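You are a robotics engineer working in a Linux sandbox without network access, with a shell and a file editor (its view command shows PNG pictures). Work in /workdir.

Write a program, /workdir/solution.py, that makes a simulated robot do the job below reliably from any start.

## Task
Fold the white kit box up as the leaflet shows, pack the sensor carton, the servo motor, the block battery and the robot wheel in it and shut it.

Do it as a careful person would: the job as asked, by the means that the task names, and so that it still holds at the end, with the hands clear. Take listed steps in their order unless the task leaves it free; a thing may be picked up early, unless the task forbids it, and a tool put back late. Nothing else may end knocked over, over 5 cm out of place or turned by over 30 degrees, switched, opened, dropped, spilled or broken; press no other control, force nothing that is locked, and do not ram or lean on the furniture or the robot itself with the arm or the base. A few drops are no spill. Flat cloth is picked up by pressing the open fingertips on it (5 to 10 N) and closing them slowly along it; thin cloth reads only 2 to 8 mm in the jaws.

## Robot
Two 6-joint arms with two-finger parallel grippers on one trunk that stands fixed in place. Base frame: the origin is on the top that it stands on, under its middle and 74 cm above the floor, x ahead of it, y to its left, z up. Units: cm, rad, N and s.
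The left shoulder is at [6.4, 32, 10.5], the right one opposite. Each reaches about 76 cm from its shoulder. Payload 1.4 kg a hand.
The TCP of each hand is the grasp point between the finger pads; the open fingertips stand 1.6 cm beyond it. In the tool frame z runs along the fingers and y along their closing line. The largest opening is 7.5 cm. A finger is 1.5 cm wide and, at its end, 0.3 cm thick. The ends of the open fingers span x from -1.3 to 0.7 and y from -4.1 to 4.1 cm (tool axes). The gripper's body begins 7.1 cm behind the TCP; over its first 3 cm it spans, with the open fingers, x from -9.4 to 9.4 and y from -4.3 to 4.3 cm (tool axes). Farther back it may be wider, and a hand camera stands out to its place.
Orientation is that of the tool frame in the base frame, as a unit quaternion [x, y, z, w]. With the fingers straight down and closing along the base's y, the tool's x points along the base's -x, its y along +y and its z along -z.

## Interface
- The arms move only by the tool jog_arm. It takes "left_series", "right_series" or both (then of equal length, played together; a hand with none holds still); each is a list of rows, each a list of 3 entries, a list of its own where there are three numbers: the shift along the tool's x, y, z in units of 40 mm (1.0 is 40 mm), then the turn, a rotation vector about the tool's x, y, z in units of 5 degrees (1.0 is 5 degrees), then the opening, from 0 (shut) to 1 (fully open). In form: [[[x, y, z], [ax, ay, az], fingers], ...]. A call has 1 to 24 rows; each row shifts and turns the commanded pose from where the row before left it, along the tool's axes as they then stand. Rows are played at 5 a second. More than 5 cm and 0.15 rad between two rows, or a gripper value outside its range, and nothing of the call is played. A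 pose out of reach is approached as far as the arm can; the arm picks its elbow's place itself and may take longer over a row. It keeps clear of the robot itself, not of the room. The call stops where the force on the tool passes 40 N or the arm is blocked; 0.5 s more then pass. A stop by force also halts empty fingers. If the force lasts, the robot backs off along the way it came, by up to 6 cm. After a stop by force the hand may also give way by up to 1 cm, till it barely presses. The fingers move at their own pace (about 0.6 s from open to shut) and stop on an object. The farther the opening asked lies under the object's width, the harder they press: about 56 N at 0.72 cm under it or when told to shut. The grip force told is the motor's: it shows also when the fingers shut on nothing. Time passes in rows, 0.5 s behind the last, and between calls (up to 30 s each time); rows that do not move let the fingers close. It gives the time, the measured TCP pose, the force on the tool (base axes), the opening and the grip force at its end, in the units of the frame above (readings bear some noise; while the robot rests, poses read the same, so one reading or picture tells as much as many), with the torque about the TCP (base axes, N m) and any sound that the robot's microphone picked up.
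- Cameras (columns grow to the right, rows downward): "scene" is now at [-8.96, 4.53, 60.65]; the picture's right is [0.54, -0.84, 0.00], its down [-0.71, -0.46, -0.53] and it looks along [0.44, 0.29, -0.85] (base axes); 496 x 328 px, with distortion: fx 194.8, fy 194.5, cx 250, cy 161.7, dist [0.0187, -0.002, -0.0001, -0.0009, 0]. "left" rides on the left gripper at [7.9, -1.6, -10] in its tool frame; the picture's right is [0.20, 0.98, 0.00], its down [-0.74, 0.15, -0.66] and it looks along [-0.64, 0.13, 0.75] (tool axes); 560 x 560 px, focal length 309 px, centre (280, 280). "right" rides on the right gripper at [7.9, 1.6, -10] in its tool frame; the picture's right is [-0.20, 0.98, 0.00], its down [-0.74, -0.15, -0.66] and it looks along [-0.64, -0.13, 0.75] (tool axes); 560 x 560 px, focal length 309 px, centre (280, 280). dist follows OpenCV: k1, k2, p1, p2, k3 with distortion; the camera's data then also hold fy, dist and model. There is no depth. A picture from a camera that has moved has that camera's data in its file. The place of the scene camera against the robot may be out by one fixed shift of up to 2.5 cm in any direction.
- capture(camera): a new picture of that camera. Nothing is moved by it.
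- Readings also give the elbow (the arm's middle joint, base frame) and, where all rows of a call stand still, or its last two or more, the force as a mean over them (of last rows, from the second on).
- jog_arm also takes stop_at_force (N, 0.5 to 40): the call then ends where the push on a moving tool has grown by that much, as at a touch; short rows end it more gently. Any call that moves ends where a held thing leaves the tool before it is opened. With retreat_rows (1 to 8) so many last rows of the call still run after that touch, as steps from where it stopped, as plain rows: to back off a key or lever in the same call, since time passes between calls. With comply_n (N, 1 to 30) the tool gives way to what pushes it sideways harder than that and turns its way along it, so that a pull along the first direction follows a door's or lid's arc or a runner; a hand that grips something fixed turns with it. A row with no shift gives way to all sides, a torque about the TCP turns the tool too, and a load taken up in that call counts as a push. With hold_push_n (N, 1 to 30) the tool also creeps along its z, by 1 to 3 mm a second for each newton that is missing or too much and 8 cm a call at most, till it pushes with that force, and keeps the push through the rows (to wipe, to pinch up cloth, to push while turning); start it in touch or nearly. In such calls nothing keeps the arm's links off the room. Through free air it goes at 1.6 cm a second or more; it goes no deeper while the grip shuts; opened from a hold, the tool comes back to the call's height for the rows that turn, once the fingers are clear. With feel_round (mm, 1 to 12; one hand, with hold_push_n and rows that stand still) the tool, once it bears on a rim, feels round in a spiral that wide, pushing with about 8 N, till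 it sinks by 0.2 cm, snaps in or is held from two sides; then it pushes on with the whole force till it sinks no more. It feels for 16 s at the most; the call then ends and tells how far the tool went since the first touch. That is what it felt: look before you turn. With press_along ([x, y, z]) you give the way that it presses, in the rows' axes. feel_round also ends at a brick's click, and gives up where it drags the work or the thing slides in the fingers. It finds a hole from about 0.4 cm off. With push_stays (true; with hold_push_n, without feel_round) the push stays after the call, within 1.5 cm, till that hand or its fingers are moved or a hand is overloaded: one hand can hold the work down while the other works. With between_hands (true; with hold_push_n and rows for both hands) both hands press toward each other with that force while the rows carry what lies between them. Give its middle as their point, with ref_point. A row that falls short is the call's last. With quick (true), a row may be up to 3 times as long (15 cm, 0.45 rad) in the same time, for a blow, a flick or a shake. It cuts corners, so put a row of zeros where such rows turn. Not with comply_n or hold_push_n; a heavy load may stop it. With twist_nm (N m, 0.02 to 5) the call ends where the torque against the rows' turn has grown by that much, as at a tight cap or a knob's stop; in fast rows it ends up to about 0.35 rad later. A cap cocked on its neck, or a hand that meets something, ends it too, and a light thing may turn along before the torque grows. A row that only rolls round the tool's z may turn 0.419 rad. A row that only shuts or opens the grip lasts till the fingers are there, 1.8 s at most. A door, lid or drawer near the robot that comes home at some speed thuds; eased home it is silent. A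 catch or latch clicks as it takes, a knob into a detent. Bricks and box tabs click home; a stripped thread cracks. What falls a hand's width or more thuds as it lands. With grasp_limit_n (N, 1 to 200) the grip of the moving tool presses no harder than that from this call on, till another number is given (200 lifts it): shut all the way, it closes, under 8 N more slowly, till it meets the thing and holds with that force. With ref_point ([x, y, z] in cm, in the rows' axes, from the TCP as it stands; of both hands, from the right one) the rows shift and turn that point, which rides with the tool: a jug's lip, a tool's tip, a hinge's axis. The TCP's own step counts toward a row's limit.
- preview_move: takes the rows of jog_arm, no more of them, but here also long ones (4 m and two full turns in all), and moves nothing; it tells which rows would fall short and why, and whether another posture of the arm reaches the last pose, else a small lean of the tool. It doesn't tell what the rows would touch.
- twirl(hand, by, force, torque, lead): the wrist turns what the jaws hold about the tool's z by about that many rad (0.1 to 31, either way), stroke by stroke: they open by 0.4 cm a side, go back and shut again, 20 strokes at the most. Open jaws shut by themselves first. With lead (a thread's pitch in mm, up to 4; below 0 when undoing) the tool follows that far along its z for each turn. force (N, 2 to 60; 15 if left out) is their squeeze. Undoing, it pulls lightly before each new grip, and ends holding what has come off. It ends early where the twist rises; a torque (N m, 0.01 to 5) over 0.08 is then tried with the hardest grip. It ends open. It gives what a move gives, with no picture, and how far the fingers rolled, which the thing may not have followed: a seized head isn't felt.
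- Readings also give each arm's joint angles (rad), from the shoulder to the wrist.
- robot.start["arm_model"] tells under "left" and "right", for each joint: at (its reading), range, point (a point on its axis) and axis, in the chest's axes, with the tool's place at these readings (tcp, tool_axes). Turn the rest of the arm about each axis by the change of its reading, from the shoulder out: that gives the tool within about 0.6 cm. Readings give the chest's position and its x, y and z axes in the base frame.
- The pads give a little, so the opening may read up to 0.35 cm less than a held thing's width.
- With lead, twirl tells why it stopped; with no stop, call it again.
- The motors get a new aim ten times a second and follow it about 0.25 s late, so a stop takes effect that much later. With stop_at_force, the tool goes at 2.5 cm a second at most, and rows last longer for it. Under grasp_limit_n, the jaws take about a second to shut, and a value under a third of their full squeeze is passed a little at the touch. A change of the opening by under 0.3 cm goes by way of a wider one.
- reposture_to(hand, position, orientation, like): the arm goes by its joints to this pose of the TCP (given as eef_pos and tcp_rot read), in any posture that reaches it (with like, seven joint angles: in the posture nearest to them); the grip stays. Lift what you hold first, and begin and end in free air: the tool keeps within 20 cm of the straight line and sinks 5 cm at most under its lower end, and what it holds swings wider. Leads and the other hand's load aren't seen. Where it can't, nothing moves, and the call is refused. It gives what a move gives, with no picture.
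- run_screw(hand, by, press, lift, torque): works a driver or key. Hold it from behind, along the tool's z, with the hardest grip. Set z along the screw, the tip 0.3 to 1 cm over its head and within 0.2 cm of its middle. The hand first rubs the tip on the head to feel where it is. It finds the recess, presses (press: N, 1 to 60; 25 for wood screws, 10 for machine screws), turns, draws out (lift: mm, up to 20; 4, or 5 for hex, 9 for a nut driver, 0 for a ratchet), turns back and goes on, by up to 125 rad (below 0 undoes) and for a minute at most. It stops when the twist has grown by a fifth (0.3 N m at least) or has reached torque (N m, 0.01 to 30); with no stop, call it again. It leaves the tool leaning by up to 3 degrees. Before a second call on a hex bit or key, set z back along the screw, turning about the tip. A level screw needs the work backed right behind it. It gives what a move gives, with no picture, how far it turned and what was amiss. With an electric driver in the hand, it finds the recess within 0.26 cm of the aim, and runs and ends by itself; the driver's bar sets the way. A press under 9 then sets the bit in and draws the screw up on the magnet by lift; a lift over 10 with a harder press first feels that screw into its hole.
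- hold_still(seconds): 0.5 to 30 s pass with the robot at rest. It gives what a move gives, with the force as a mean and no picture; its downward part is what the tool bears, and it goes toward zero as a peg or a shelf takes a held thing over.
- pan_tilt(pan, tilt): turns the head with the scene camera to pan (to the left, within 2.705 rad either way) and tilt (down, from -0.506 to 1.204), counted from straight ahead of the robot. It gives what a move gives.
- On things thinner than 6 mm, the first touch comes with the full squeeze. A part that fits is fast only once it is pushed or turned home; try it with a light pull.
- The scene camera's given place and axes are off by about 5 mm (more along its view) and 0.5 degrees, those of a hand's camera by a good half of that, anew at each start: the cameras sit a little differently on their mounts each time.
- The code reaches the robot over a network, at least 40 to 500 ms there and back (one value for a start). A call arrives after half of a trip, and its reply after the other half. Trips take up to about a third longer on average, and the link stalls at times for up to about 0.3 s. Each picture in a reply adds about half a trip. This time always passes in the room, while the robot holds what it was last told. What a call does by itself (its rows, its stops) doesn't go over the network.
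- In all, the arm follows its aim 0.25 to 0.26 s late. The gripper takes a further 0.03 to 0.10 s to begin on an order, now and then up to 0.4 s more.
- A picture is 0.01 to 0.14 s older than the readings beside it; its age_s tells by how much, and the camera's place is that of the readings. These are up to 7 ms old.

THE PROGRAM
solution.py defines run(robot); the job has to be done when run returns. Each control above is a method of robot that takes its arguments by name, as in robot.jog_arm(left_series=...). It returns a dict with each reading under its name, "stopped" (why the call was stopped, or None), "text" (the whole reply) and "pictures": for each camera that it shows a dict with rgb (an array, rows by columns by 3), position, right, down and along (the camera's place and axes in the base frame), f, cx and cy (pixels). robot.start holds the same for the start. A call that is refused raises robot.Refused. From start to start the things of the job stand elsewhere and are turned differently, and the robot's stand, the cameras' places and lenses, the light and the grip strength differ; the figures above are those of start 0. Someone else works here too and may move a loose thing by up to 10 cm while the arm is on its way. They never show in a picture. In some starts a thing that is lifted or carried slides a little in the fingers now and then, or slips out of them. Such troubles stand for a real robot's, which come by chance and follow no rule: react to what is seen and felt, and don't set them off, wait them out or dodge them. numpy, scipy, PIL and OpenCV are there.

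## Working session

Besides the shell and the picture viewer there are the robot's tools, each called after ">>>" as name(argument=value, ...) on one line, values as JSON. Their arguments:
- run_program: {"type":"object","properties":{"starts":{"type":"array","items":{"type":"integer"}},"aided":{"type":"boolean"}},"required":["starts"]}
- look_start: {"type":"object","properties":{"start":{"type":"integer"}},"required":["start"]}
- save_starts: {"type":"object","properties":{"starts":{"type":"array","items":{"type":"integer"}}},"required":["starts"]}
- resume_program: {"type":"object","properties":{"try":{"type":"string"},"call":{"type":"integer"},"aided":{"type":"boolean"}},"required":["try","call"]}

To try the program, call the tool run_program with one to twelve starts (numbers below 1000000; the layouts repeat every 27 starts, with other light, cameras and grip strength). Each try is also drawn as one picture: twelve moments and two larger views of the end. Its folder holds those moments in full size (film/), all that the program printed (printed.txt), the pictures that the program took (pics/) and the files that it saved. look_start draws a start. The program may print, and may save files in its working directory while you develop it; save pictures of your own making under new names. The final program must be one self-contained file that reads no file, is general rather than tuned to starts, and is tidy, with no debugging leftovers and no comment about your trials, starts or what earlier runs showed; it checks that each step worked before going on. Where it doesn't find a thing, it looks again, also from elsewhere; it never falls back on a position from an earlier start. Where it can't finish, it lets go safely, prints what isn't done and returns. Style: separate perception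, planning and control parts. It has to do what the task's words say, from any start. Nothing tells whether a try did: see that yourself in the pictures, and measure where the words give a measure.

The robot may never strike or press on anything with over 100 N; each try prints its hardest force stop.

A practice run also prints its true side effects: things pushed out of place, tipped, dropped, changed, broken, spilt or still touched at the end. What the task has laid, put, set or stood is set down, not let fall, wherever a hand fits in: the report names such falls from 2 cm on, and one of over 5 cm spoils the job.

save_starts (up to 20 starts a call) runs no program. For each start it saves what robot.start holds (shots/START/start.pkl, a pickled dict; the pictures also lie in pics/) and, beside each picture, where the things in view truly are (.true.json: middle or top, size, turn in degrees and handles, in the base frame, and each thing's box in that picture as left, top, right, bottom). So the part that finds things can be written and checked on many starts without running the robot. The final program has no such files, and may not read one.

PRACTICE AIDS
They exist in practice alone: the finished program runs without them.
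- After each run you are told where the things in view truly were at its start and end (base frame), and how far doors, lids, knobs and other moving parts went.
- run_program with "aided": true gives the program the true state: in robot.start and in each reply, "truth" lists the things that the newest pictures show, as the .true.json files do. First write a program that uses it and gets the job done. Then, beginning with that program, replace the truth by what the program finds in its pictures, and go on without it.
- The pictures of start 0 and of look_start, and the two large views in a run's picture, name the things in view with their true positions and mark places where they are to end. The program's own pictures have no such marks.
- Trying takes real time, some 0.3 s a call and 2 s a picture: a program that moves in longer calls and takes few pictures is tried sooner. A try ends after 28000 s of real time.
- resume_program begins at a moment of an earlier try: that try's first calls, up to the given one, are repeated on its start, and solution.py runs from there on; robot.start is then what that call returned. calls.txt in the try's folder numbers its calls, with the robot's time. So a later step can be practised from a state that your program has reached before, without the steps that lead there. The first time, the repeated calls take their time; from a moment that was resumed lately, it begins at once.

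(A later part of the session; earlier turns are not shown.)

```bash
cd /workdir; python3 - <<'EOF'
import sys; sys.path.insert(0,'tools')
from ed import *
p='src/c_shapes.py'
cut(p,"        arc = [at(a, force=torque * min(1, 0.3","        back = [at(a, force=torque * share","""        angles = np.r_[np.arange(start, 126, 8), np.arange(128, self.end, 5), self.end]
        arc = [at(a, force=torque * min(1, 0.3 + (a - start) / ELASTIC) / np.interp(a, (15, 70, 100), (0.6 * self.length, self.length, self.length - 0.9)))
               for a in angles]
        arc = [stop.but(force=stop.force - np.interp(a, (110, 135, 155, 172), (0, 2, 2.5, 1)) * self.out) for a, stop in zip(angles, arc)]
""")
sub(p,"upright, past = (int((angle - start) / (self.end - start) * len(arc)) + 1 for angle in (max(start, 95), 128))","upright, past = np.searchsorted(angles, (max(start + 1, 100), 130))")
sub(p,"""        return angles[name] < (65 if name in WALLS else 94 if name == 'flap' else 86)""","""        return angles[name] < (65 if name in WALLS else 90 if name == 'flap' else 86)""")
EOF
time python3 mim/go.py exp/f1.py "arg=[5,6,9]" 2>&1 | cut -c1-130 | grep -v '^gripped\|^slid\|^held'| tail -72
```

```text
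--- {} [5, 6, 9]
== move ('wing', 1) t3 FW=90 WT=90 IW=90 FL=22 S+=91 fe+=90 be+=88 W+=22 S-=91 fe-=90 be-=88 W-=22
goal [ 18.   -14.   240.02] 4.2 2 t3 
ready   t8 [0.6 l S+ 1 -30] 
== Overbend ('wing', 1) t21 
ready   t32 [2.2 r 180 22 15] hold [-17.5  -4.5] lean 15 
bent    t36 [-17.6   8.4   2.5] F[-2. -7. -1.] w-0.13 W+=80
bent    t39 [-20.2   5.1   2.7] F[-2. -5. -3.] w-0.12 W+=138 box [-0.3  0.3  0. ] [-0. -0.  2.]
bent    t45 [-19.7   7.7   0.2] F[-1. -2. -8.] w-0.12 W+=93 box [-0.3  0.3  0. ] [-0. -0.  2.]
left    t51 [-7.1 13.6  8.1] F[0. 0. 1.] w-0.12 W+=70
== Overbend ('wing', 1) t51 
ready   t64 [2.3 r 180 10 15] hold [-21.   -4.5] lean 15 
bent    t67 [-18.3   7.4   2.5] F[ 0. -5.  3.] w-0.12 W+=107
bent    t72 [-19.    6.5   2.6] F[-3. -4. -5.] w-0.12 W+=124
bent    t74 [-19.1   5.3   1.1] F[ -3.  -0. -11.] w-0.12 W+=166
left    t80 [-5.1  4.2 12.4] F[ 0. -1. -1.] w-0.12 W+=98
== Overbend ('wing', -1) t80 
ready   t97 [1.8 l 180 10 0] hold [-13.5   0. ] lean 42 
bent    t101 [-19.7  -8.    2.9] F[ 0.  6. -2.] w-0.12 W-=88
bent    t103 [-19.1  -5.1   2.7] F[ 0.  5. -4.] w-0.12 W-=137
bent    t108 [-20.1  -7.1   0.3] F[ -2.  -0. -11.] w-0.12 W-=69
left    t113 [-20.7  -6.5  11.9] F[-0. -1.  3.] w-0.12 W-=63
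== Overbend ('wing', -1) t113 
ready   t117 [2.3 l 180 22 0] hold [-13.5   0. ] lean 42 
bent    t120 [-18.7  -5.7   3.9] F[-0.  3. -2.] w-0.12 W-=61
bent    t123 [-20.   -6.7   1.5] F[-0.  0. -1.] w-0.12 W-=64
bent    t128 [-19.5  -6.4   0.3] F[-1.  1. -9.] w-0.12  box [0.1 0.2 0. ] [-0. -0. -1.]
left    t134 [-9.9 -7.8 15.5] F[ 0. -1.  1.] w-0.12 
== Overbend ('wing', -1) t134 
ready   t139 [2.3 l 180 22 0] hold [-13.5   0. ] lean 42 
bent    t142 [-18.6  -5.5   3.9] F[-0.  2. -1.] w-0.12 W-=55
bent    t145 [-20.   -6.7   1.4] F[-0.  0. -1.] w-0.12 W-=64 box [0.1 0.2 0. ] [ 0. -0. -0.]
bent    t151 [-19.5  -6.4   0.3] F[-1.  1. -8.] w-0.12  box [0.2 0.3 0. ] [-0. -0. -1.]
left    t155 [-18.4  -9.   12.4] F[-0. -1.  2.] w-0.12 
== Overbend ('wing', -1) t155 
ready   t159 [2.3 l 180 22 0] hold [-13.5   0. ] lean 42 
bent    t162 [-18.5  -5.2   4. ] F[-1.  2. -1.] w-0.12 
bent    t165 [-19.9  -6.6   1.5] F[-0.  0. -1.] w-0.12  box [ 0.1  0.2 -0. ] [-0. -0. -1.]
bent    t171 [-19.5  -6.4   0.3] F[-1.  1. -8.] w-0.12  box [0.2 0.3 0. ] [-0. -0. -1.]
left    t175 [-18.8  -7.1  13.3] F[ 0. -1.  0.] w-0.12 
== Overbend ('wing', -1) t175 
ready   t179 [2.3 l 180 22 0] hold [-13.5   0. ] lean 42 
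bent    t182 [-18.5  -5.    4.1] F[-1.  2. -1.] w-0.12 
bent    t186 [-19.5  -6.4   1.6] F[-0.  0. -1.] w-0.12  box [ 0.1  0.2 -0. ] [ 0. -0. -1.]
bent    t192 [-19.8  -6.6   0.3] F[-1.  1. -8.] w-0.12  box [ 0.2  0.4 -0. ] [-0. -0. -1.]
left    t197 [-15.4  -7.5  12.2] F[ 0. -1.  0.] w-0.12 W-=66
== Overbend ('wing', -1) t197 
ready   t202 [2.4 l 0 10 0] hold [-13.5   0. ] lean 42 
bent    t205 [-17.9  -3.9   4.4] F[-0.  1. -1.] w-0.12 W+=97 W-=64
bent    t210 [-18.  -6.   2.] F[-0.  0.  0.] w-0.12 W-=59 box [ 0.1  0.2 -0. ] [-0. -0. -1.]
bent    t215 [-18.5  -6.6   0.3] F[ 1. -2. -6.] w-0.12  box [ 0.2  0.3 -0. ] [-0. -0. -2.]
left    t222 [-19.5  -8.7  13.8] F[ 0. -1.  3.] w-0.12 W-=64
== Overbend ('wing', -1) t222 
ready   t229 [2.4 l 0 10 0] hold [-13.5   0. ] lean 42 
bent    t232 [-17.9  -3.9   4.5] F[-0.  1. -1.] w-0.12  box [ 0.1  0.1 -0. ] [-0. -0. -1.]
bent    t236 [-18.1  -6.3   1.8] F[-0.  0.  0.] w-0.12 W-=59 box [0.1 0.2 0. ] [ 0. -0. -2.]
bent    t242 [-18.4  -6.5   0.3] F[ 0. -2. -5.] w-0.12  box [0.2 0.2 0. ] [-0. -0. -2.]
left    t248 [-19.7 -11.2  15.3] F[-1. -1.  3.] w-0.12 W-=64
== Overbend ('wing', -1) t248 
ready   t254 [2.4 l 0 10 0] hold [-13.5   0. ] lean 42 
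bent    t257 [-18.1  -4.3   4.3] F[-0.  2. -1.] w-0.12  box [ 0.1  0.  -0. ] [-0. -0. -1.]
bent    t261 [-18.2  -6.1   1.8] F[-0.  0. -0.] w-0.12 W-=60 box [0.1 0.1 0. ] [-0. -0. -2.] HITS {('left rail', 'right rail'): 5.
bent    t267 [-18.2  -6.5   0.3] F[ 1. -2. -5.] w-0.12 S-=90 box [ 0.2  0.  -0. ] [-0. -0. -3.] HITS {('left rail', 'right rail'):
left    t273 [-12.7 -11.4  17.3] F[ 0. -0. -0.] w-0.12 W-=64
STOP Failed("the ('wing', -1) does not stay folded") [('main', 2079), ('fold_stage', 1890)]
real	2m7.773s
user	2m7.152s
sys	0m0.570s
```

```bash
cd /workdir; python3 - <<'EOF'
import sys; sys.path.insert(0,'tools')
from ed import *
p='src/c_shapes.py'
cut(p,"        angles = np.r_[np.arange(start, 126, 8)","        back = [at(a, force=torque * share","""        levers = (15, 70, 100), (0.6 * self.length, self.length, self.length - 0.9)
        arc = [at(a, force=torque * min(1, 0.25 + (a - start) / max(start, ELASTIC + 0.6 * start)) / np.interp(a, *levers))
               for a in np.r_[np.arange(start, 126, 8), np.arange(128, self.end, 5), self.end]]
""")
cut(p,"        upright, past = np.searchsorted","back + [clear","""        return [[from_above(ready.shifted(self.out), 7), ready], between(ready, touch, 0.8), arc, """)
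sub(p,"self.rim, -self.out, np.interp(angle, (50, 90), (1.3, 1.1)), axes","self.rim, -self.out, 1.25, axes")
p='src/e_job.py'
cut(p,"    def catch_up(","    def go_to",'''    def steer(self, hand, stops, stride=3):
        """Follows stops against the card; after every few it adapts its force and its aim to where the hand has got to."""
        offset, share, heading = np.zeros(3), 1.0, self.estimate.heading
        for i in range(0, len(stops), stride):
            part = stops[i:i + stride]
            self.follow(hand, [stop.but(place=stop.place + offset, force=share * stop.force) for stop in part])
            lag, give = (vector @ heading for vector in self.arms.lag_and_give(hand, *self.on_box(part[-1:])))
            more = lag @ give / (give @ give + 1)
            share, offset = np.clip(share + 0.8 * more, 0.3, 2), np.clip(offset + 0.6 * (lag - more * give), -1.5, 1.5)
            self.note('steer %.1f %s' % (share, offset.round(1)), hand)

''')
cut(p,"        hand, (*arcs, leave) = self.begin(task)","        if seconds:","""        hand, (*closer, arc, leave) = self.begin(task)
        for leg in closer:
            self.follow(hand, leg)
        (self.steer if closer else self.follow)(hand, arc)
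        self.note('bent', hand)
""")
sub('src/d_control.py',"    def aims_for(",'''    def lag_and_give(self, hand, stop):
        """How far the hand is short of a stop, and how far the stop's force deflects it."""
        (p, R), J = self.pose(hand), jacobian(hand, self.joints(hand), stop.place)[:3]
        return stop.place - p - R @ stop.point, J @ (J.T @ stop.force / 100 / JOINT_STIFFNESS)

    def aims_for(''')
EOF
sed -i "s/    if d.sim: S=\[S\[i\] for i in ARG\]/    if d.sim: S=[S[i] for i in ARG if i<9]/" exp/f1.py
time python3 mim/go.py exp/f1.py "arg=[5]" 2>&1 | cut -c1-130 | grep -v '^gripped\|^slid\|^held\|^bent'| tail -52
```

```text
== Overbend flap t152 
ready   t167 [2.5 l 0 36 0] hold [-13.5   0. ] lean 30  box [ 0.2 -0.  -0. ] [ 0. -0. -0.]
steer 0.8 [-0.  -0.  -0.1] t170 [-25.6  -0.8   1.7] F[ 4. -1.  4.] w-0.12 FL=47 box [ 0.2 -0.  -0. ] [-0. -0. -0.]
steer 0.8 [-0.   0.1 -0. ] t171 [-25.3  -0.8   2.1] F[ 5. -0.  2.] w-0.12 FL=56 box [ 0.2 -0.  -0. ] [ 0. -0. -0.]
steer 0.9 [-0.   0.2 -0. ] t172 [-24.5  -0.8   2.5] F[6. 0. 1.] w-0.12 FL=72 box [ 0.2 -0.  -0. ] [-0. -0. -0.]
steer 1.2 [0.  0.2 0.2] t173 [-24.1  -0.8   2.2] F[ 9. -0. -3.] w-0.13 FL=79 box [ 0.3 -0.  -0. ] [-0. -0. -0.]
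steer 1.5 [0.3 0.3 0.9] t174 [-23.8  -0.8   1.3] F[ 9. -0. -3.] w-0.13 FL=85 box [ 0.3 -0.  -0. ] [-0. -0. -0.]
steer 1.8 [1.  0.3 1.5] t176 [-23.7  -0.8   0.9] F[10. -0. -7.] w-0.13 FL=88 box [ 0.3 -0.  -0. ] [-0. -0. -0.]
steer 1.9 [1.5 0.3 1.5] t177 [-23.6  -0.8   0.4] F[ 10.  -1. -10.] w-0.13 FL=92 box [ 0.3 -0.  -0. ] [-0. -0. -0.]
steer 1.5 [1.5 0.4 1.4] t178 [-23.6  -0.7   0. ] F[  8.  -1. -13.] w-0.13 FL=95 box [ 0.3 -0.1 -0. ] [-0. -0. -0.]
left    t182 [-25.2  -5.4  14.9] F[-0. -0. -1.] w-0.12 FL=54
== Overbend flap t182 
ready   t186 [2.5 l 0 10 0] hold [-13.5   0. ] lean 30  box [ 0.2 -0.  -0. ] [-0. -0. -0.]
steer 0.8 [-0.1  0.1 -0.1] t188 [-24.7  -0.8   2.6] F[ 3. -1. -1.] w-0.12 FL=73 box [ 0.3 -0.   0. ] [-0. -0. -0.]
steer 0.8 [-0.1  0.1 -0.2] t190 [-23.6  -0.8   2.9] F[ 6. -0. -3.] w-0.12 FL=90 box [ 0.3 -0.  -0. ] [-0. -0. -0.]
steer 0.9 [0.  0.1 0.1] t191 [-23.6  -0.6   2. ] F[ 7.  0. -4.] w-0.12  box [ 0.3 -0.  -0. ] [-0. -0. -0.]
steer 1.3 [ 0.4 -0.   0.7] t192 [-23.6  -0.6   1.2] F[ 8. -0. -6.] w-0.13  box [ 0.3 -0.  -0. ] [-0. -0. -0.]
steer 1.6 [ 1.4 -0.1  1.4] t193 [-23.6  -0.6   0.8] F[ 9. -1. -8.] w-0.13 FL=94 box [ 0.3 -0.  -0. ] [-0. -0. -0.]
steer 1.5 [ 1.5 -0.1  1.5] t194 [-23.5  -0.7   0.4] F[  8.  -1. -10.] w-0.13 FL=98 box [ 0.4 -0.  -0. ] [-0. -0. -0.]
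steer 1.4 [ 1.5 -0.   1.5] t195 [-23.5  -0.8   0.2] F[ 8. -1. -8.] w-0.13  box [ 0.4 -0.  -0. ] [-0. -0. -0.]
left    t202 [-24.4   5.7  10.6] F[-0. -0.  1.] w-0.12 FL=57
== Overbend flap t202 
ready   t208 [2.5 l 0 10 0] hold [-13.5   0. ] lean 30 W+=102 box [ 0.2 -0.  -0. ] [ 0. -0. -0.]
steer 0.8 [-0.1  0.  -0.1] t210 [-24.6  -0.8   2.7] F[ 3. -1. -1.] w-0.12 FL=74 box [ 0.3 -0.   0. ] [-0. -0. -0.]
steer 0.8 [-0.1  0.1 -0.2] t211 [-23.4  -0.7   3. ] F[ 6. -0. -3.] w-0.12 FL=94 box [ 0.3 -0.   0. ] [-0. -0. -0.]
steer 0.9 [ 0.  -0.  -0.1] t212 [-23.4  -0.5   2.2] F[ 7.  0. -5.] w-0.12  box [ 0.4 -0.  -0. ] [-0. -0. -0.]
steer 1.2 [ 0.5 -0.2  0.7] t214 [-23.5  -0.5   1.1] F[ 8. -0. -6.] w-0.13 FL=91 box [ 0.4 -0.   0. ] [-0. -0. -0.]
steer 1.5 [ 1.4 -0.2  1.3] t215 [-23.5  -0.6   0.9] F[ 8. -1. -8.] w-0.13 FL=93 box [ 0.4 -0.  -0. ] [-0. -0. -0.]
steer 1.5 [ 1.5 -0.2  1.4] t216 [-23.5  -0.7   0.5] F[  8.  -1. -11.] w-0.13 FL=98 box [ 0.4 -0.   0. ] [-0. -0. -0.]
steer 1.3 [ 1.5 -0.2  1.4] t217 [-23.5  -0.7   0.4] F[ 7. -1. -9.] w-0.13  box [ 0.4 -0.   0. ] [-0. -0. -0.]
left    t222 [-24.5  -6.2   8.1] F[ 1.  0. -1.] w-0.12 FL=56
== Overbend flap t222 
ready   t226 [2.5 l 0 10 0] hold [-13.5   0. ] lean 30  box [ 0.2 -0.  -0. ] [ 0. -0. -0.]
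steer 0.8 [-0.1  0.  -0.1] t228 [-24.6  -0.8   2.7] F[ 3. -1. -1.] w-0.12 FL=74 box [ 0.3 -0.  -0. ] [ 0. -0. -0.]
steer 0.8 [-0.1  0.1 -0.2] t229 [-23.4  -0.7   3. ] F[ 6. -0. -3.] w-0.12 FL=93 box [ 0.3 -0.  -0. ] [-0. -0. -0.]
steer 0.8 [-0.1  0.1 -0.4] t230 [-22.9  -0.7   2.7] F[ 7.  0. -7.] w-0.12 FL=105 box [ 0.3 -0.   0. ] [-0. -0. -0.]
steer 1.1 [0.5 0.1 0.5] t232 [-23.6  -0.7   0.9] F[ 7. -0. -6.] w-0.13 FL=91 box [ 0.4 -0.   0. ] [-0. -0. -0.]
steer 1.4 [1.4 0.1 1.1] t233 [-23.5  -0.7   0.9] F[ 8. -1. -8.] w-0.13 FL=93 box [ 0.4 -0.   0. ] [-0. -0. -0.]
steer 1.4 [1.5 0.1 1.3] t234 [-23.5  -0.8   0.6] F[  8.  -1. -11.] w-0.13 FL=97 box [ 0.4 -0.   0. ] [-0. -0. -0.]
steer 1.3 [1.5 0.2 1.2] t235 [-23.5  -0.8   0.5] F[ 7. -1. -9.] w-0.13  box [ 0.4 -0.   0. ] [-0. -0. -0.]
left    t241 [-19.5  -9.9  14.5] F[-0.  1.  0.] w-0.12 FL=56
== Overbend flap t241 
ready   t247 [2.5 l 0 10 0] hold [-13.5   0. ] lean 30 
steer 0.9 [-0.  0. -0.] t249 [-24.8  -0.7   2.6] F[ 3. -1. -1.] w-0.12 FL=76
steer 0.9 [-0.   0.  -0.1] t250 [-23.6  -0.7   2.8] F[ 6. -0. -2.] w-0.12 FL=97
steer 0.9 [-0.   0.  -0.3] t252 [-23.   -0.7   2.7] F[ 7.  0. -7.] w-0.12 FL=110
steer 1.0 [-0.1  0.  -0.4] t253 [-22.1  -0.7   2.2] F[  6.   0. -11.] w-0.12 FL=130
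steer 0.9 [-0.1  0.1 -0.4] t254 [-21.4  -0.7   1.3] F[  4.   0. -11.] w-0.12 FL=156
steer 0.9 [-0.1  0.1 -0.4] t255 [-21.2  -0.7   0.8] F[  2.   0. -12.] w-0.12 FL=168
steer 0.9 [-0.   0.1 -0.4] t256 [-21.2  -0.7   0.7] F[  2.   0. -13.] w-0.12 
left    t261 [-22.6  -3.4  12.9] F[-0.  0.  1.] w-0.12 FL=101
end     t271 S-=90
real	1m51.205s
user	1m50.437s
sys	0m0.707s
```

```bash
cd /workdir; python3 - <<'EOF'
import sys; sys.path.insert(0,'tools')
from ed import *
p='src/e_job.py'
cut(p,"    def steer(","    def go_to",'''    def steer(self, hand, stops):
        """Pushes card along an arc of stops. The aim stays just ahead of the hand, and the force grows till the card gives."""
        places, offset, share, at = np.array([stop.place for stop in stops]), np.zeros(3), 1.0, 0
        ahead = unit(np.gradient(places, axis=0))
        for _ in stops:
            part = stops[at + 1:at + 3]
            self.follow(hand, [stop.but(place=stop.place + offset, force=share * stop.force) for stop in part])
            lag, give = (vector @ self.estimate.heading for vector in self.arms.lag_and_give(hand, *self.on_box(part[-1:])))
            errors = places - (part[-1].place - lag)
            at = np.linalg.norm(errors[max(at - 2, 0):at + 6], axis=1).argmin() + max(at - 2, 0)
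            self.note('steer %d/%d %.1f %s' % (at, len(stops), share, offset.round(1)), hand)
            if at > len(stops) - 3:
                break
            share = np.clip(share + lag @ ahead[at] / (abs(give @ ahead[at]) + 1), 0.4, 2.2)
            offset = np.clip(0.9 * offset + 0.7 * (errors[at] - ahead[at] * (errors[at] @ ahead[at])), -1.5, 1.5)
        self.follow(hand, [stops[-1].but(place=stops[-1].place + offset, force=share * stops[-1].force)])

''')
sub('src/c_shapes.py',"np.r_[np.arange(start, 126, 8), np.arange(128, self.end, 5), self.end]","np.linspace(start, self.end, int((self.end - start) / 8) + 2)")
EOF
time python3 mim/go.py exp/f1.py "arg=[5]" > /tmp/o.txt 2>&1;  cut -c1-130 /tmp/o.txt | grep '^==\|^left\|STOP'; grep -A22 -m1 '== Overbend flap' /tmp/o.txt | cut -c1-100
```

```text
== move ('wing', 1) t3 FW=90 WT=90 IW=90 FL=22 S+=91 fe+=90 be+=88 W+=22 S-=91 fe-=90 be-=88 W-=22
== Overbend ('wing', 1) t24 
left    t55 [-4.7  6.5 14.2] F[ 1.  0. -1.] w-0.12 W+=101
== Overbend ('wing', -1) t55 
left    t91 [-16.9  -9.4  16.8] F[ 0. -1.  1.] w-0.12 W-=100
== Overbend flap t91 
left    t124 [-22.3  -1.   13. ] F[ 0. -0.  1.] w-0.12 FL=99
== Overbend flap t91 
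ready   t107 [2.5 l 0 36 0] hold [-13.5   0. ] lean 15 
steer 4/20 1.0 [0. 0. 0.] t109 [-25.8  -0.8   1.7] F[ 5. -1.  3.] w-0.12 FL=47
steer 6/20 0.8 [-0.   0.1  0. ] t110 [-25.   -0.8   2.5] F[5. 0. 1.] w-0.12 FL=63
steer 7/20 0.8 [ 0.   0.1 -0.1] t111 [-24.6  -0.8   2.4] F[7. 0. 1.] w-0.12 FL=72
steer 7/20 0.9 [-0.   0.2  0. ] t112 [-24.5  -0.8   2.4] F[8. 0. 0.] w-0.13 FL=74
steer 7/20 1.1 [-0.   0.2  0.1] t113 [-24.4  -0.7   2.4] F[9. 0. 1.] w-0.13 
steer 8/20 1.3 [-0.1  0.2  0.2] t114 [-24.1  -0.7   2.6] F[10.  0.  1.] w-0.13 FL=83
steer 10/20 1.3 [-0.   0.2  0.2] t115 [-23.5  -0.7   2.6] F[10. -0. -0.] w-0.13 FL=96 box [ 0.2 -0.1
steer 13/20 1.3 [-0.   0.2  0.2] t116 [-22.1  -0.7   2.6] F[ 8. -0. -5.] w-0.12 FL=122 box [ 0.3 -0.
steer 17/20 1.2 [-0.2  0.2 -0.1] t117 [-20.2  -0.6   2. ] F[ 3.  0. -9.] w-0.12 FL=151 box [ 0.4 -0.
steer 19/20 0.9 [-1.1  0.1 -0.6] t118 [-20.6  -0.5   0.9] F[ -0.   0. -13.] w-0.12 FL=167 box [ 0.4 
bent    t119 [-20.6  -0.5   0.9] F[ -0.   0. -13.] w-0.12  box [ 0.4 -0.2  0. ] [-0. -0. -0.]
held    t120 [-20.6  -0.5   0.7] F[ -1.   0. -11.] w-0.12 FL=173 box [ 0.4 -0.2 -0. ] [-0. -0. -0.]
left    t124 [-22.3  -1.   13. ] F[ 0. -0.  1.] w-0.12 FL=99
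end     t137 
real	1m0.463s
user	0m58.551s
sys	0m0.697s
```

```bash
cd /workdir; sed -i "s/'right lid wing':22,'left lid wing':22,'lid flap':22/'right lid wing':100,'left lid wing':100,'lid flap':100/" exp/f1.py; time python3 mim/go.py exp/f1.py "arg=[6,9]" 2>&1 | cut -c1-130 | grep -v '^gripped\|^held'| tail -52
```

```text
--- {} [6, 9]
== move back wall t3 FW=90 WT=90 IW=90 FL=100 S+=91 fe+=90 be+=88 W+=100 S-=91 fe-=90 be-=88 W-=100
goal [ 26.     2.   100.01] 2.4 2 t3 
ready   t10 [1.3 l S+ -1 0] 
slid    t21 [ 2.6  6.9 13.7] F[ 0. -0.  0.] w-0.12 be+=89 S-=89
== LidLift back wall t21 
ready   t31 [2.6 r -1 -40 -40] hold [0. 0.] lean 30 
bent    t34 [-12.3  -7.7  10.3] F[1. 1. 2.] w0.29 BW=47 LID=10
left    t39 [-14.2   7.   16.6] F[-1.  1.  2.] w-0.12 BW=15 LID=-1
== LidSwing back wall t39 
ready   t56 [2.3 r 180 0 42 0] hold [ 1.5  -8.15] lean 43 S-=92 box [ 0.2  0.1 -0. ] [-0.  0. -0.]
bent    t62 [-5.   3.2 11.9] F[ 2. -0. -3.] w-0.12 BW=49 LID=10 box [10.8 -2.5 -0. ] [  0.   0. -23.]
left    t68 [-21.1  -0.2  17.3] F[ 1. -0. -1.] w-0.12 BW=21 LID=-1
== LidSwing back wall t68 
ready   t87 [1.5 r 0 0 42 0] hold [4.2  8.15] lean 43 
bent    t92 [-4.6 -2.6 12.4] F[ 2. -1. -2.] w-0.12 BW=90 LID=14 be-=90 box [ 0.3 -0.3 -0. ] [-0.  0.  2.]
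left    t98 [-9.4 -6.  16.5] F[-1.  0.  2.] w-0.12 BW=44 LID=1
== pack sensor carton
goal None 0.0 59 t100 BW=42 box [ 0.1  0.3 -0. ] [0. 0. 1.]
STOP Failed('there is no place on the table where the hands reach it') [('main', 2088), ('attempt', 1881), ('pack', 1913), ('make_
real	0m54.600s
user	0m52.618s
sys	0m0.754s
```

```bash
cd /workdir; cat > exp/g1.py <<'EOF'
SIM=dict(box=(26,2,190),angles={'right side':88,'left side':88,'right front ear':90,'left front ear':90,'right back ear':88,'left back ear':88,'front wall':90,'wall top':90,'inner wall':90,'right lid wing':100,'left lid wing':100,'lid flap':100,'back wall':17},catch=True)
def main(d):
    for h in HANDS: d.park(h)
    d.parts={n:Part(n,[*p,0.4],np.radians(y)) for n,p,y in (('sensor carton',(29.9,18.9),-109),('servo motor',(21.8,22.3),-118),('block battery',(25.2,30.4),-107),('robot wheel',(33.1,27.1),-113))}
    A={**d.angles,'back wall':44}
    for n,part in d.parts.items():
        g=d.planner.grips('left',part,[o for o in d.parts.values() if o is not part]); print(n,len(g),sorted(g)[:3]); T=Pack(A,part,'left',g); print(d.planner.choose(T)); why(d,T,1)
    d.CONTACTS=1; d.STEP=4; d.SHOW=('ready','step'); d.VIEW=(100,20,(0,0,5),50)
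    d.perform(LidSwing(d.angles,'back wall'))
EOF
time python3 mim/go.py exp/g1.py 2>&1 | cut -c1-230
```

```text
--- {} None
sensor carton 12 [(0.0, (0, 0)), (0.0, (90, 0)), (0.0, (180, 0))]
(-inf, None)
0.2 left (90, 0, 90) [(2.6, 0), (6.2, 3), (12.5, 0), (0.2, 6)] 8 [ 0.9   0.42  1.44  1.28  1.57 -0.5 ]
servo motor 11 [(0.0, (0, 0)), (0.0, (180, 0)), (0.375, (0, -15))]
(-inf, None)
0.2 left (0, 0, 90) [(1.1, 0), (6.2, 3), (13.0, 3), (0.2, 6)] 8 [ 1.01  0.36  1.53  1.25  1.57 -1.95]
block battery 8 [(0.0, (0, 0)), (0.0, (180, 0)), (0.375, (0, -15))]
(np.float64(0.0184617263971662), ('left', (0, 0, 270), None))
0.3 left (0, 0, 270) [(3.3, 0), (6.2, 3), (8.0, 0), (0.3, 6)] 8 [0.89 0.22 1.71 1.21 1.57 1.06]
robot wheel 34 [(0.0, (0, 0)), (0.0, (30, 0)), (0.0, (60, 0))]
(np.float64(0.7042984746274754), ('left', (90, 0, 210), None))
1.0 left (0, 0, 300) [(3.0, 0), (6.2, 3), (12.7, 4), (1.0, 6)] 8 [0.94 0.3  1.61 1.23 1.57 1.64]
ready   t12 [2.3 r 180 0 42 0] hold [ 1.5  -8.15] lean 43 FW=90 WT=90 IW=90 BW=13 FL=100 S+=91 fe+=90 be+=88 W+=100 S-=92 fe-=90 be-=88 W-=100 | l side/l f1 0 14, l side/l f-1 0 9
step    t13 [-20.    1.7   5.9] F[1. 0. 1.] w-0.12 BW=23 LID=2 box [ 1.5  0.  -0. ] [-0.  0. -1.] | l side/wall top 2, l side/l f1 0 37, l side/l f-1 0 31
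step    t15 [-17.3   2.1   8.9] F[ 1. -0.  1.] w-0.12 BW=31 LID=5 box [2.9 0.3 0. ] [-0.  0. -4.] | l side/l f1 0 33, lid/r f1 0 3
step    t16 [-13.9   2.5  11.1] F[ 2. -1. -0.] w-0.12 BW=39 LID=8 box [4.3 0.3 0.3] [-0.  3. -9.] | l side/l f1 0 1, l side/l f-1 0 16, lid/r f1 0 2
step    t17 [-10.7   2.6  11.8] F[ 2. -1. -0.] w-0.12 BW=42 LID=10 S-=89 box [6.6 0.1 2.9] [ -1.  22. -15.] | l side/l f1 0 6, l front ear/wall top 3, lid/r f1 0 3
step    t19 [-7.   2.8 12.3] F[ 1. -0. -2.] w-0.12 BW=17 LID=0 W+=97 S-=92 W-=103 box [16.1 -5.2  8.5] [ 14.  93. -26.] | 
step    t20 [-4.4  2.6 12. ] F[ 0.  0. -1.] w-0.12  box [17.8 -5.7  8.4] [ 15.  92. -28.] | 
bent    t20 [-4.4  2.6 12. ] F[ 0.  0. -1.] w-0.12  box [17.8 -5.7  8.4] [ 15.  92. -28.] | 
held    t21 [-4.4  2.6 12. ] F[ 0.  0. -1.] w-0.12  box [17.8 -5.7  8.4] [ 15.  92. -28.] | 
left    t26 [-24.7  -4.   15. ] F[ 1. -0. -2.] w-0.12  box [0.  0.  8.4] [44. 80.  0.] | 
real	0m21.780s
user	0m21.615s
sys	0m0.157s
```

```bash
cd /workdir; python3 - <<'EOF'
import sys; sys.path.insert(0,'tools')
from ed import *
p='src/c_shapes.py'
sub(p,"touching, hands = (), 20, (), (), -0.6, BLADE_BALLS, HANDS","touching, hands = (), 20, (), (), -0.6, BLADE_BALLS, HANDS\n    slack = 0.0")
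sub(p,"HEIGHT, touching, least_worth = 7.6, 0, -1.0","HEIGHT, touching, least_worth, slack = 7.6, 0, -0.6, 0.6")
sub(p,"""        free = grip.seen_from(np.array([*self.part.slot, CARD]), turn(Z, np.radians(by))).but(opening=grip.opening - 1.5)
        down = free.but(opening=free.opening - 2.4)
""","""        free = grip.seen_from(np.array([*self.part.slot, CARD]), turn(Z, np.radians(by))).but(opening=self.part.across(yaw) + 0.7)
        down = free.but(opening=free.opening - 1.9)
""")
sub(p,'''    def grip(self, yaw, lean):
        """The stop that takes it, in its own frame; the fingers stand just clear of it."""
        width = self.size[0] if yaw % 180 else self.size[1]
        return Stop(0.45 * Z, hanging(level(yaw), lean * level(yaw)), min(width + 2.4, FULL_OPENING))
''','''    def across(self, yaw):
        return self.size[0] if yaw % 180 else self.size[1]

    def grip(self, yaw, lean):
        """The stop that takes it, in its own frame, with the fingers still open."""
        return Stop(0.45 * Z, hanging(level(yaw), lean * level(yaw)), min(self.across(yaw) + 2.4, FULL_OPENING))
''')
sub(p,"    HELD_TILL = 138\n    hold_on, hold_force = WALLS, 20\n","    HELD_TILL = 138\n    hold_on = ('bottom',)\n")
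sub(p,"class LidShut(LidSwing):\n","class LidShut(LidSwing):\n    hold_on = WALLS\n\n")
sub(p,"self.outcome = {'back wall': (45, 10), 'lid': (3, 8)}\n        self.start, self.end, self.near = angles['back wall'] + angles['lid'], end, np.array([-2, 0, 0])","self.outcome = {'back wall': (45, 10), 'lid': (3, 8)}\n        self.start, self.end, self.near = angles['back wall'] + angles['lid'], end, np.array([-2, 0, 0])")
sub(p,"HOLD_SPOTS = {'bottom': ((-4, 0, 4),","HOLD_SPOTS = {'bottom': ((-4, 0, 2, 4),")
sub('src/c_zplanner.py',"safety = min(margin[a:b].min(), gaps.min(), self.ENOUGH)","safety = min(margin[a:b].min(), gaps.min() + task.slack, self.ENOUGH)")
sub('src/a_geometry.py',"(-2.8, -3.3)), 'robot wheel': ((4.8, 4.8, 1.8), (-2.5, 3.3))","(-2.8, -3.2)), 'robot wheel': ((4.8, 4.8, 1.8), (-2.5, 3.2))")
sub('src/a_geometry.py',"(2.1, -3.3)), 'block battery': ((4.6, 2.6, 1.7), (2.4, 3.3))","(2.0, -3.2)), 'block battery': ((4.6, 2.6, 1.7), (2.3, 3.2))")
p='src/e_job.py'
sub(p,"shut = grip.but(opening=grip.opening - 3.9)","shut = grip.but(opening=part.across(option[0]) - 1.2)")
sub(p,"if abs(self.arms.width(hand) - (grip.opening - 2.5)) > 0.5:","if abs(self.arms.width(hand) + 0.1 - part.across(option[0])) > 0.5:")
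sub('exp/f1.py',"        if abs","        if abs") if 0 else None
sub('exp/f1.py',"for n in list(d.parts):","for n in [] if d.sim else list(d.parts):")
sub('dev/harness.py',"    def note(self, tag, hand=None):\n","    def note(self, tag, hand=None):\n        if tag.startswith('steer') and int(tag.split()[1].split('/')[0])%4: return\n")
EOF
sed -i "s/'lid flap':100}/'lid flap':100,'back wall':20}/; s/box=(25.6,-11.7,101)/box=(26,2,190)/" exp/f1.py
time python3 mim/go.py exp/f1.py "arg=[6,9]" 2>&1 | cut -c1-130 | grep -v '^gripped\|^held'| tail -32;  python3 mim/go.py exp/g1.py 2>&1 | cut -c1-130 | grep -A1 '^[a-z]* [a-z]* [0-9]* \['
```

```text
--- {} [6, 9]
== LidSwing back wall t3 FW=90 WT=90 IW=90 BW=20 FL=100 S+=91 fe+=90 be+=88 W+=100 S-=91 fe-=90 be-=88 W-=100
ready   t11 [1.8 r 180 0 42 0] hold [2. 0.] lean 15 BW=16
bent    t16 [-5.1  2.7 11.8] F[ 3.  0. -2.] w-0.12 BW=90 LID=11 be+=90 be-=90 box [ 0.4 -0.2 -0. ] [-0.  0.  1.]
left    t23 [-10.7   8.6  17.1] F[-0.  0. -0.] w-0.12 BW=39 LID=-1
== LidShut lid t23 
ready   t36 [1.6 r 135 0 30 18] hold [ 4.2  -8.15] lean 43 S-=89
bent    t42 [-0.8 -1.4 10.5] F[ 2. -1. -3.] w-0.12 BW=43 S-=92 box [18.9  1.  -0. ] [ 0.  0. -4.]
alone   t47 [-0.8 -1.4 10.5] F[ 2. -1. -3.] w-0.12  box [18.9  1.  -0. ] [ 0. -0. -4.]
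lowered t50 [2.5 0.5 4.6] F[ 2. -1. -4.] w-0.12  box [21.5  1.2 -0. ] [ 0. -0. -2.]
pressed t51 [1.1 1.9 1.9] F[ 1. -0. -4.] w-0.12 BW=41 FL=108 box [21.8  0.9  0.4] [ 3.  1. -5.] HITS {('right cam', 'lid flap'): 1
left    t54 [-30.7   8.9  15.1] F[-1.  0.  3.] w-0.12 BW=44 LID=1 HITS {('right cam', 'lid flap'): 0.6}
== move lid t54 
goal [28.  2. 40.] 0.8 7 t54 
BLOCKED no free way for the left arm t57 
STOP Blocked('no free way for the left arm') [('fold_stage', 1906), ('attempt', 1890), ('survey', 1627), ('go_to', 1673)]
sensor carton 12 [(0.0, (0, 0)), (0.0, (90, 0)), (0.0, (180, 0))]
(np.float64(0.8796617762541492), ('left', (90, 0, 90), None))
--
servo motor 11 [(0.0, (0, 0)), (0.0, (180, 0)), (0.375, (0, -15))]
(np.float64(0.653314861215972), ('left', (0, 0, 90), None))
--
block battery 8 [(0.0, (0, 0)), (0.0, (180, 0)), (0.375, (0, -15))]
(np.float64(0.8139512139581757), ('left', (0, 0, 270), None))
--
robot wheel 34 [(0.0, (0, 0)), (0.0, (30, 0)), (0.0, (60, 0))]
(np.float64(1.2401923788646685), ('left', (0, 0, 300), None))
real	0m42.830s
user	0m42.515s
sys	0m0.308s
```

```bash
cd /workdir; python3 - <<'EOF'
import sys; sys.path.insert(0,'tools')
from ed import *
sub('exp/f1.py',"    for h in HANDS: d.park(h)\n    if not d.sim:","""    def scan(pans):
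        for pan in [] if d.sim else pans:
            r=d.robot.pan_tilt(pan=pan,tilt=1.05)
            if 'scene' not in r.get('pictures',{}): d.robot.capture(camera='scene')
    scan((2.2,1.1,0,-1.1,-2.2))
    for h in HANDS: d.park(h)
    scan((-.7,.7,0))
    if not d.sim:""")
sub('exp/f1.py',"d.mark('stage%d'%i)","d.mark('stage%d'%i); scan((0,))")
sub('exp/f1.py',"        d.mark('packed')","        d.mark('packed'); scan((0,))")
sub('exp/f1.py',"d.survey('left'); d.note('end')","scan((0,)); d.note('end'); d.survey('left')")
sub('exp/f1.py',"def main(d):","def main(d):\n    import sys; sys.stdout=sys.stdout if d.sim else open('out.txt','w',1)")
EOF
./mk.sh exp/f1.py
```

```text
(no output)
```

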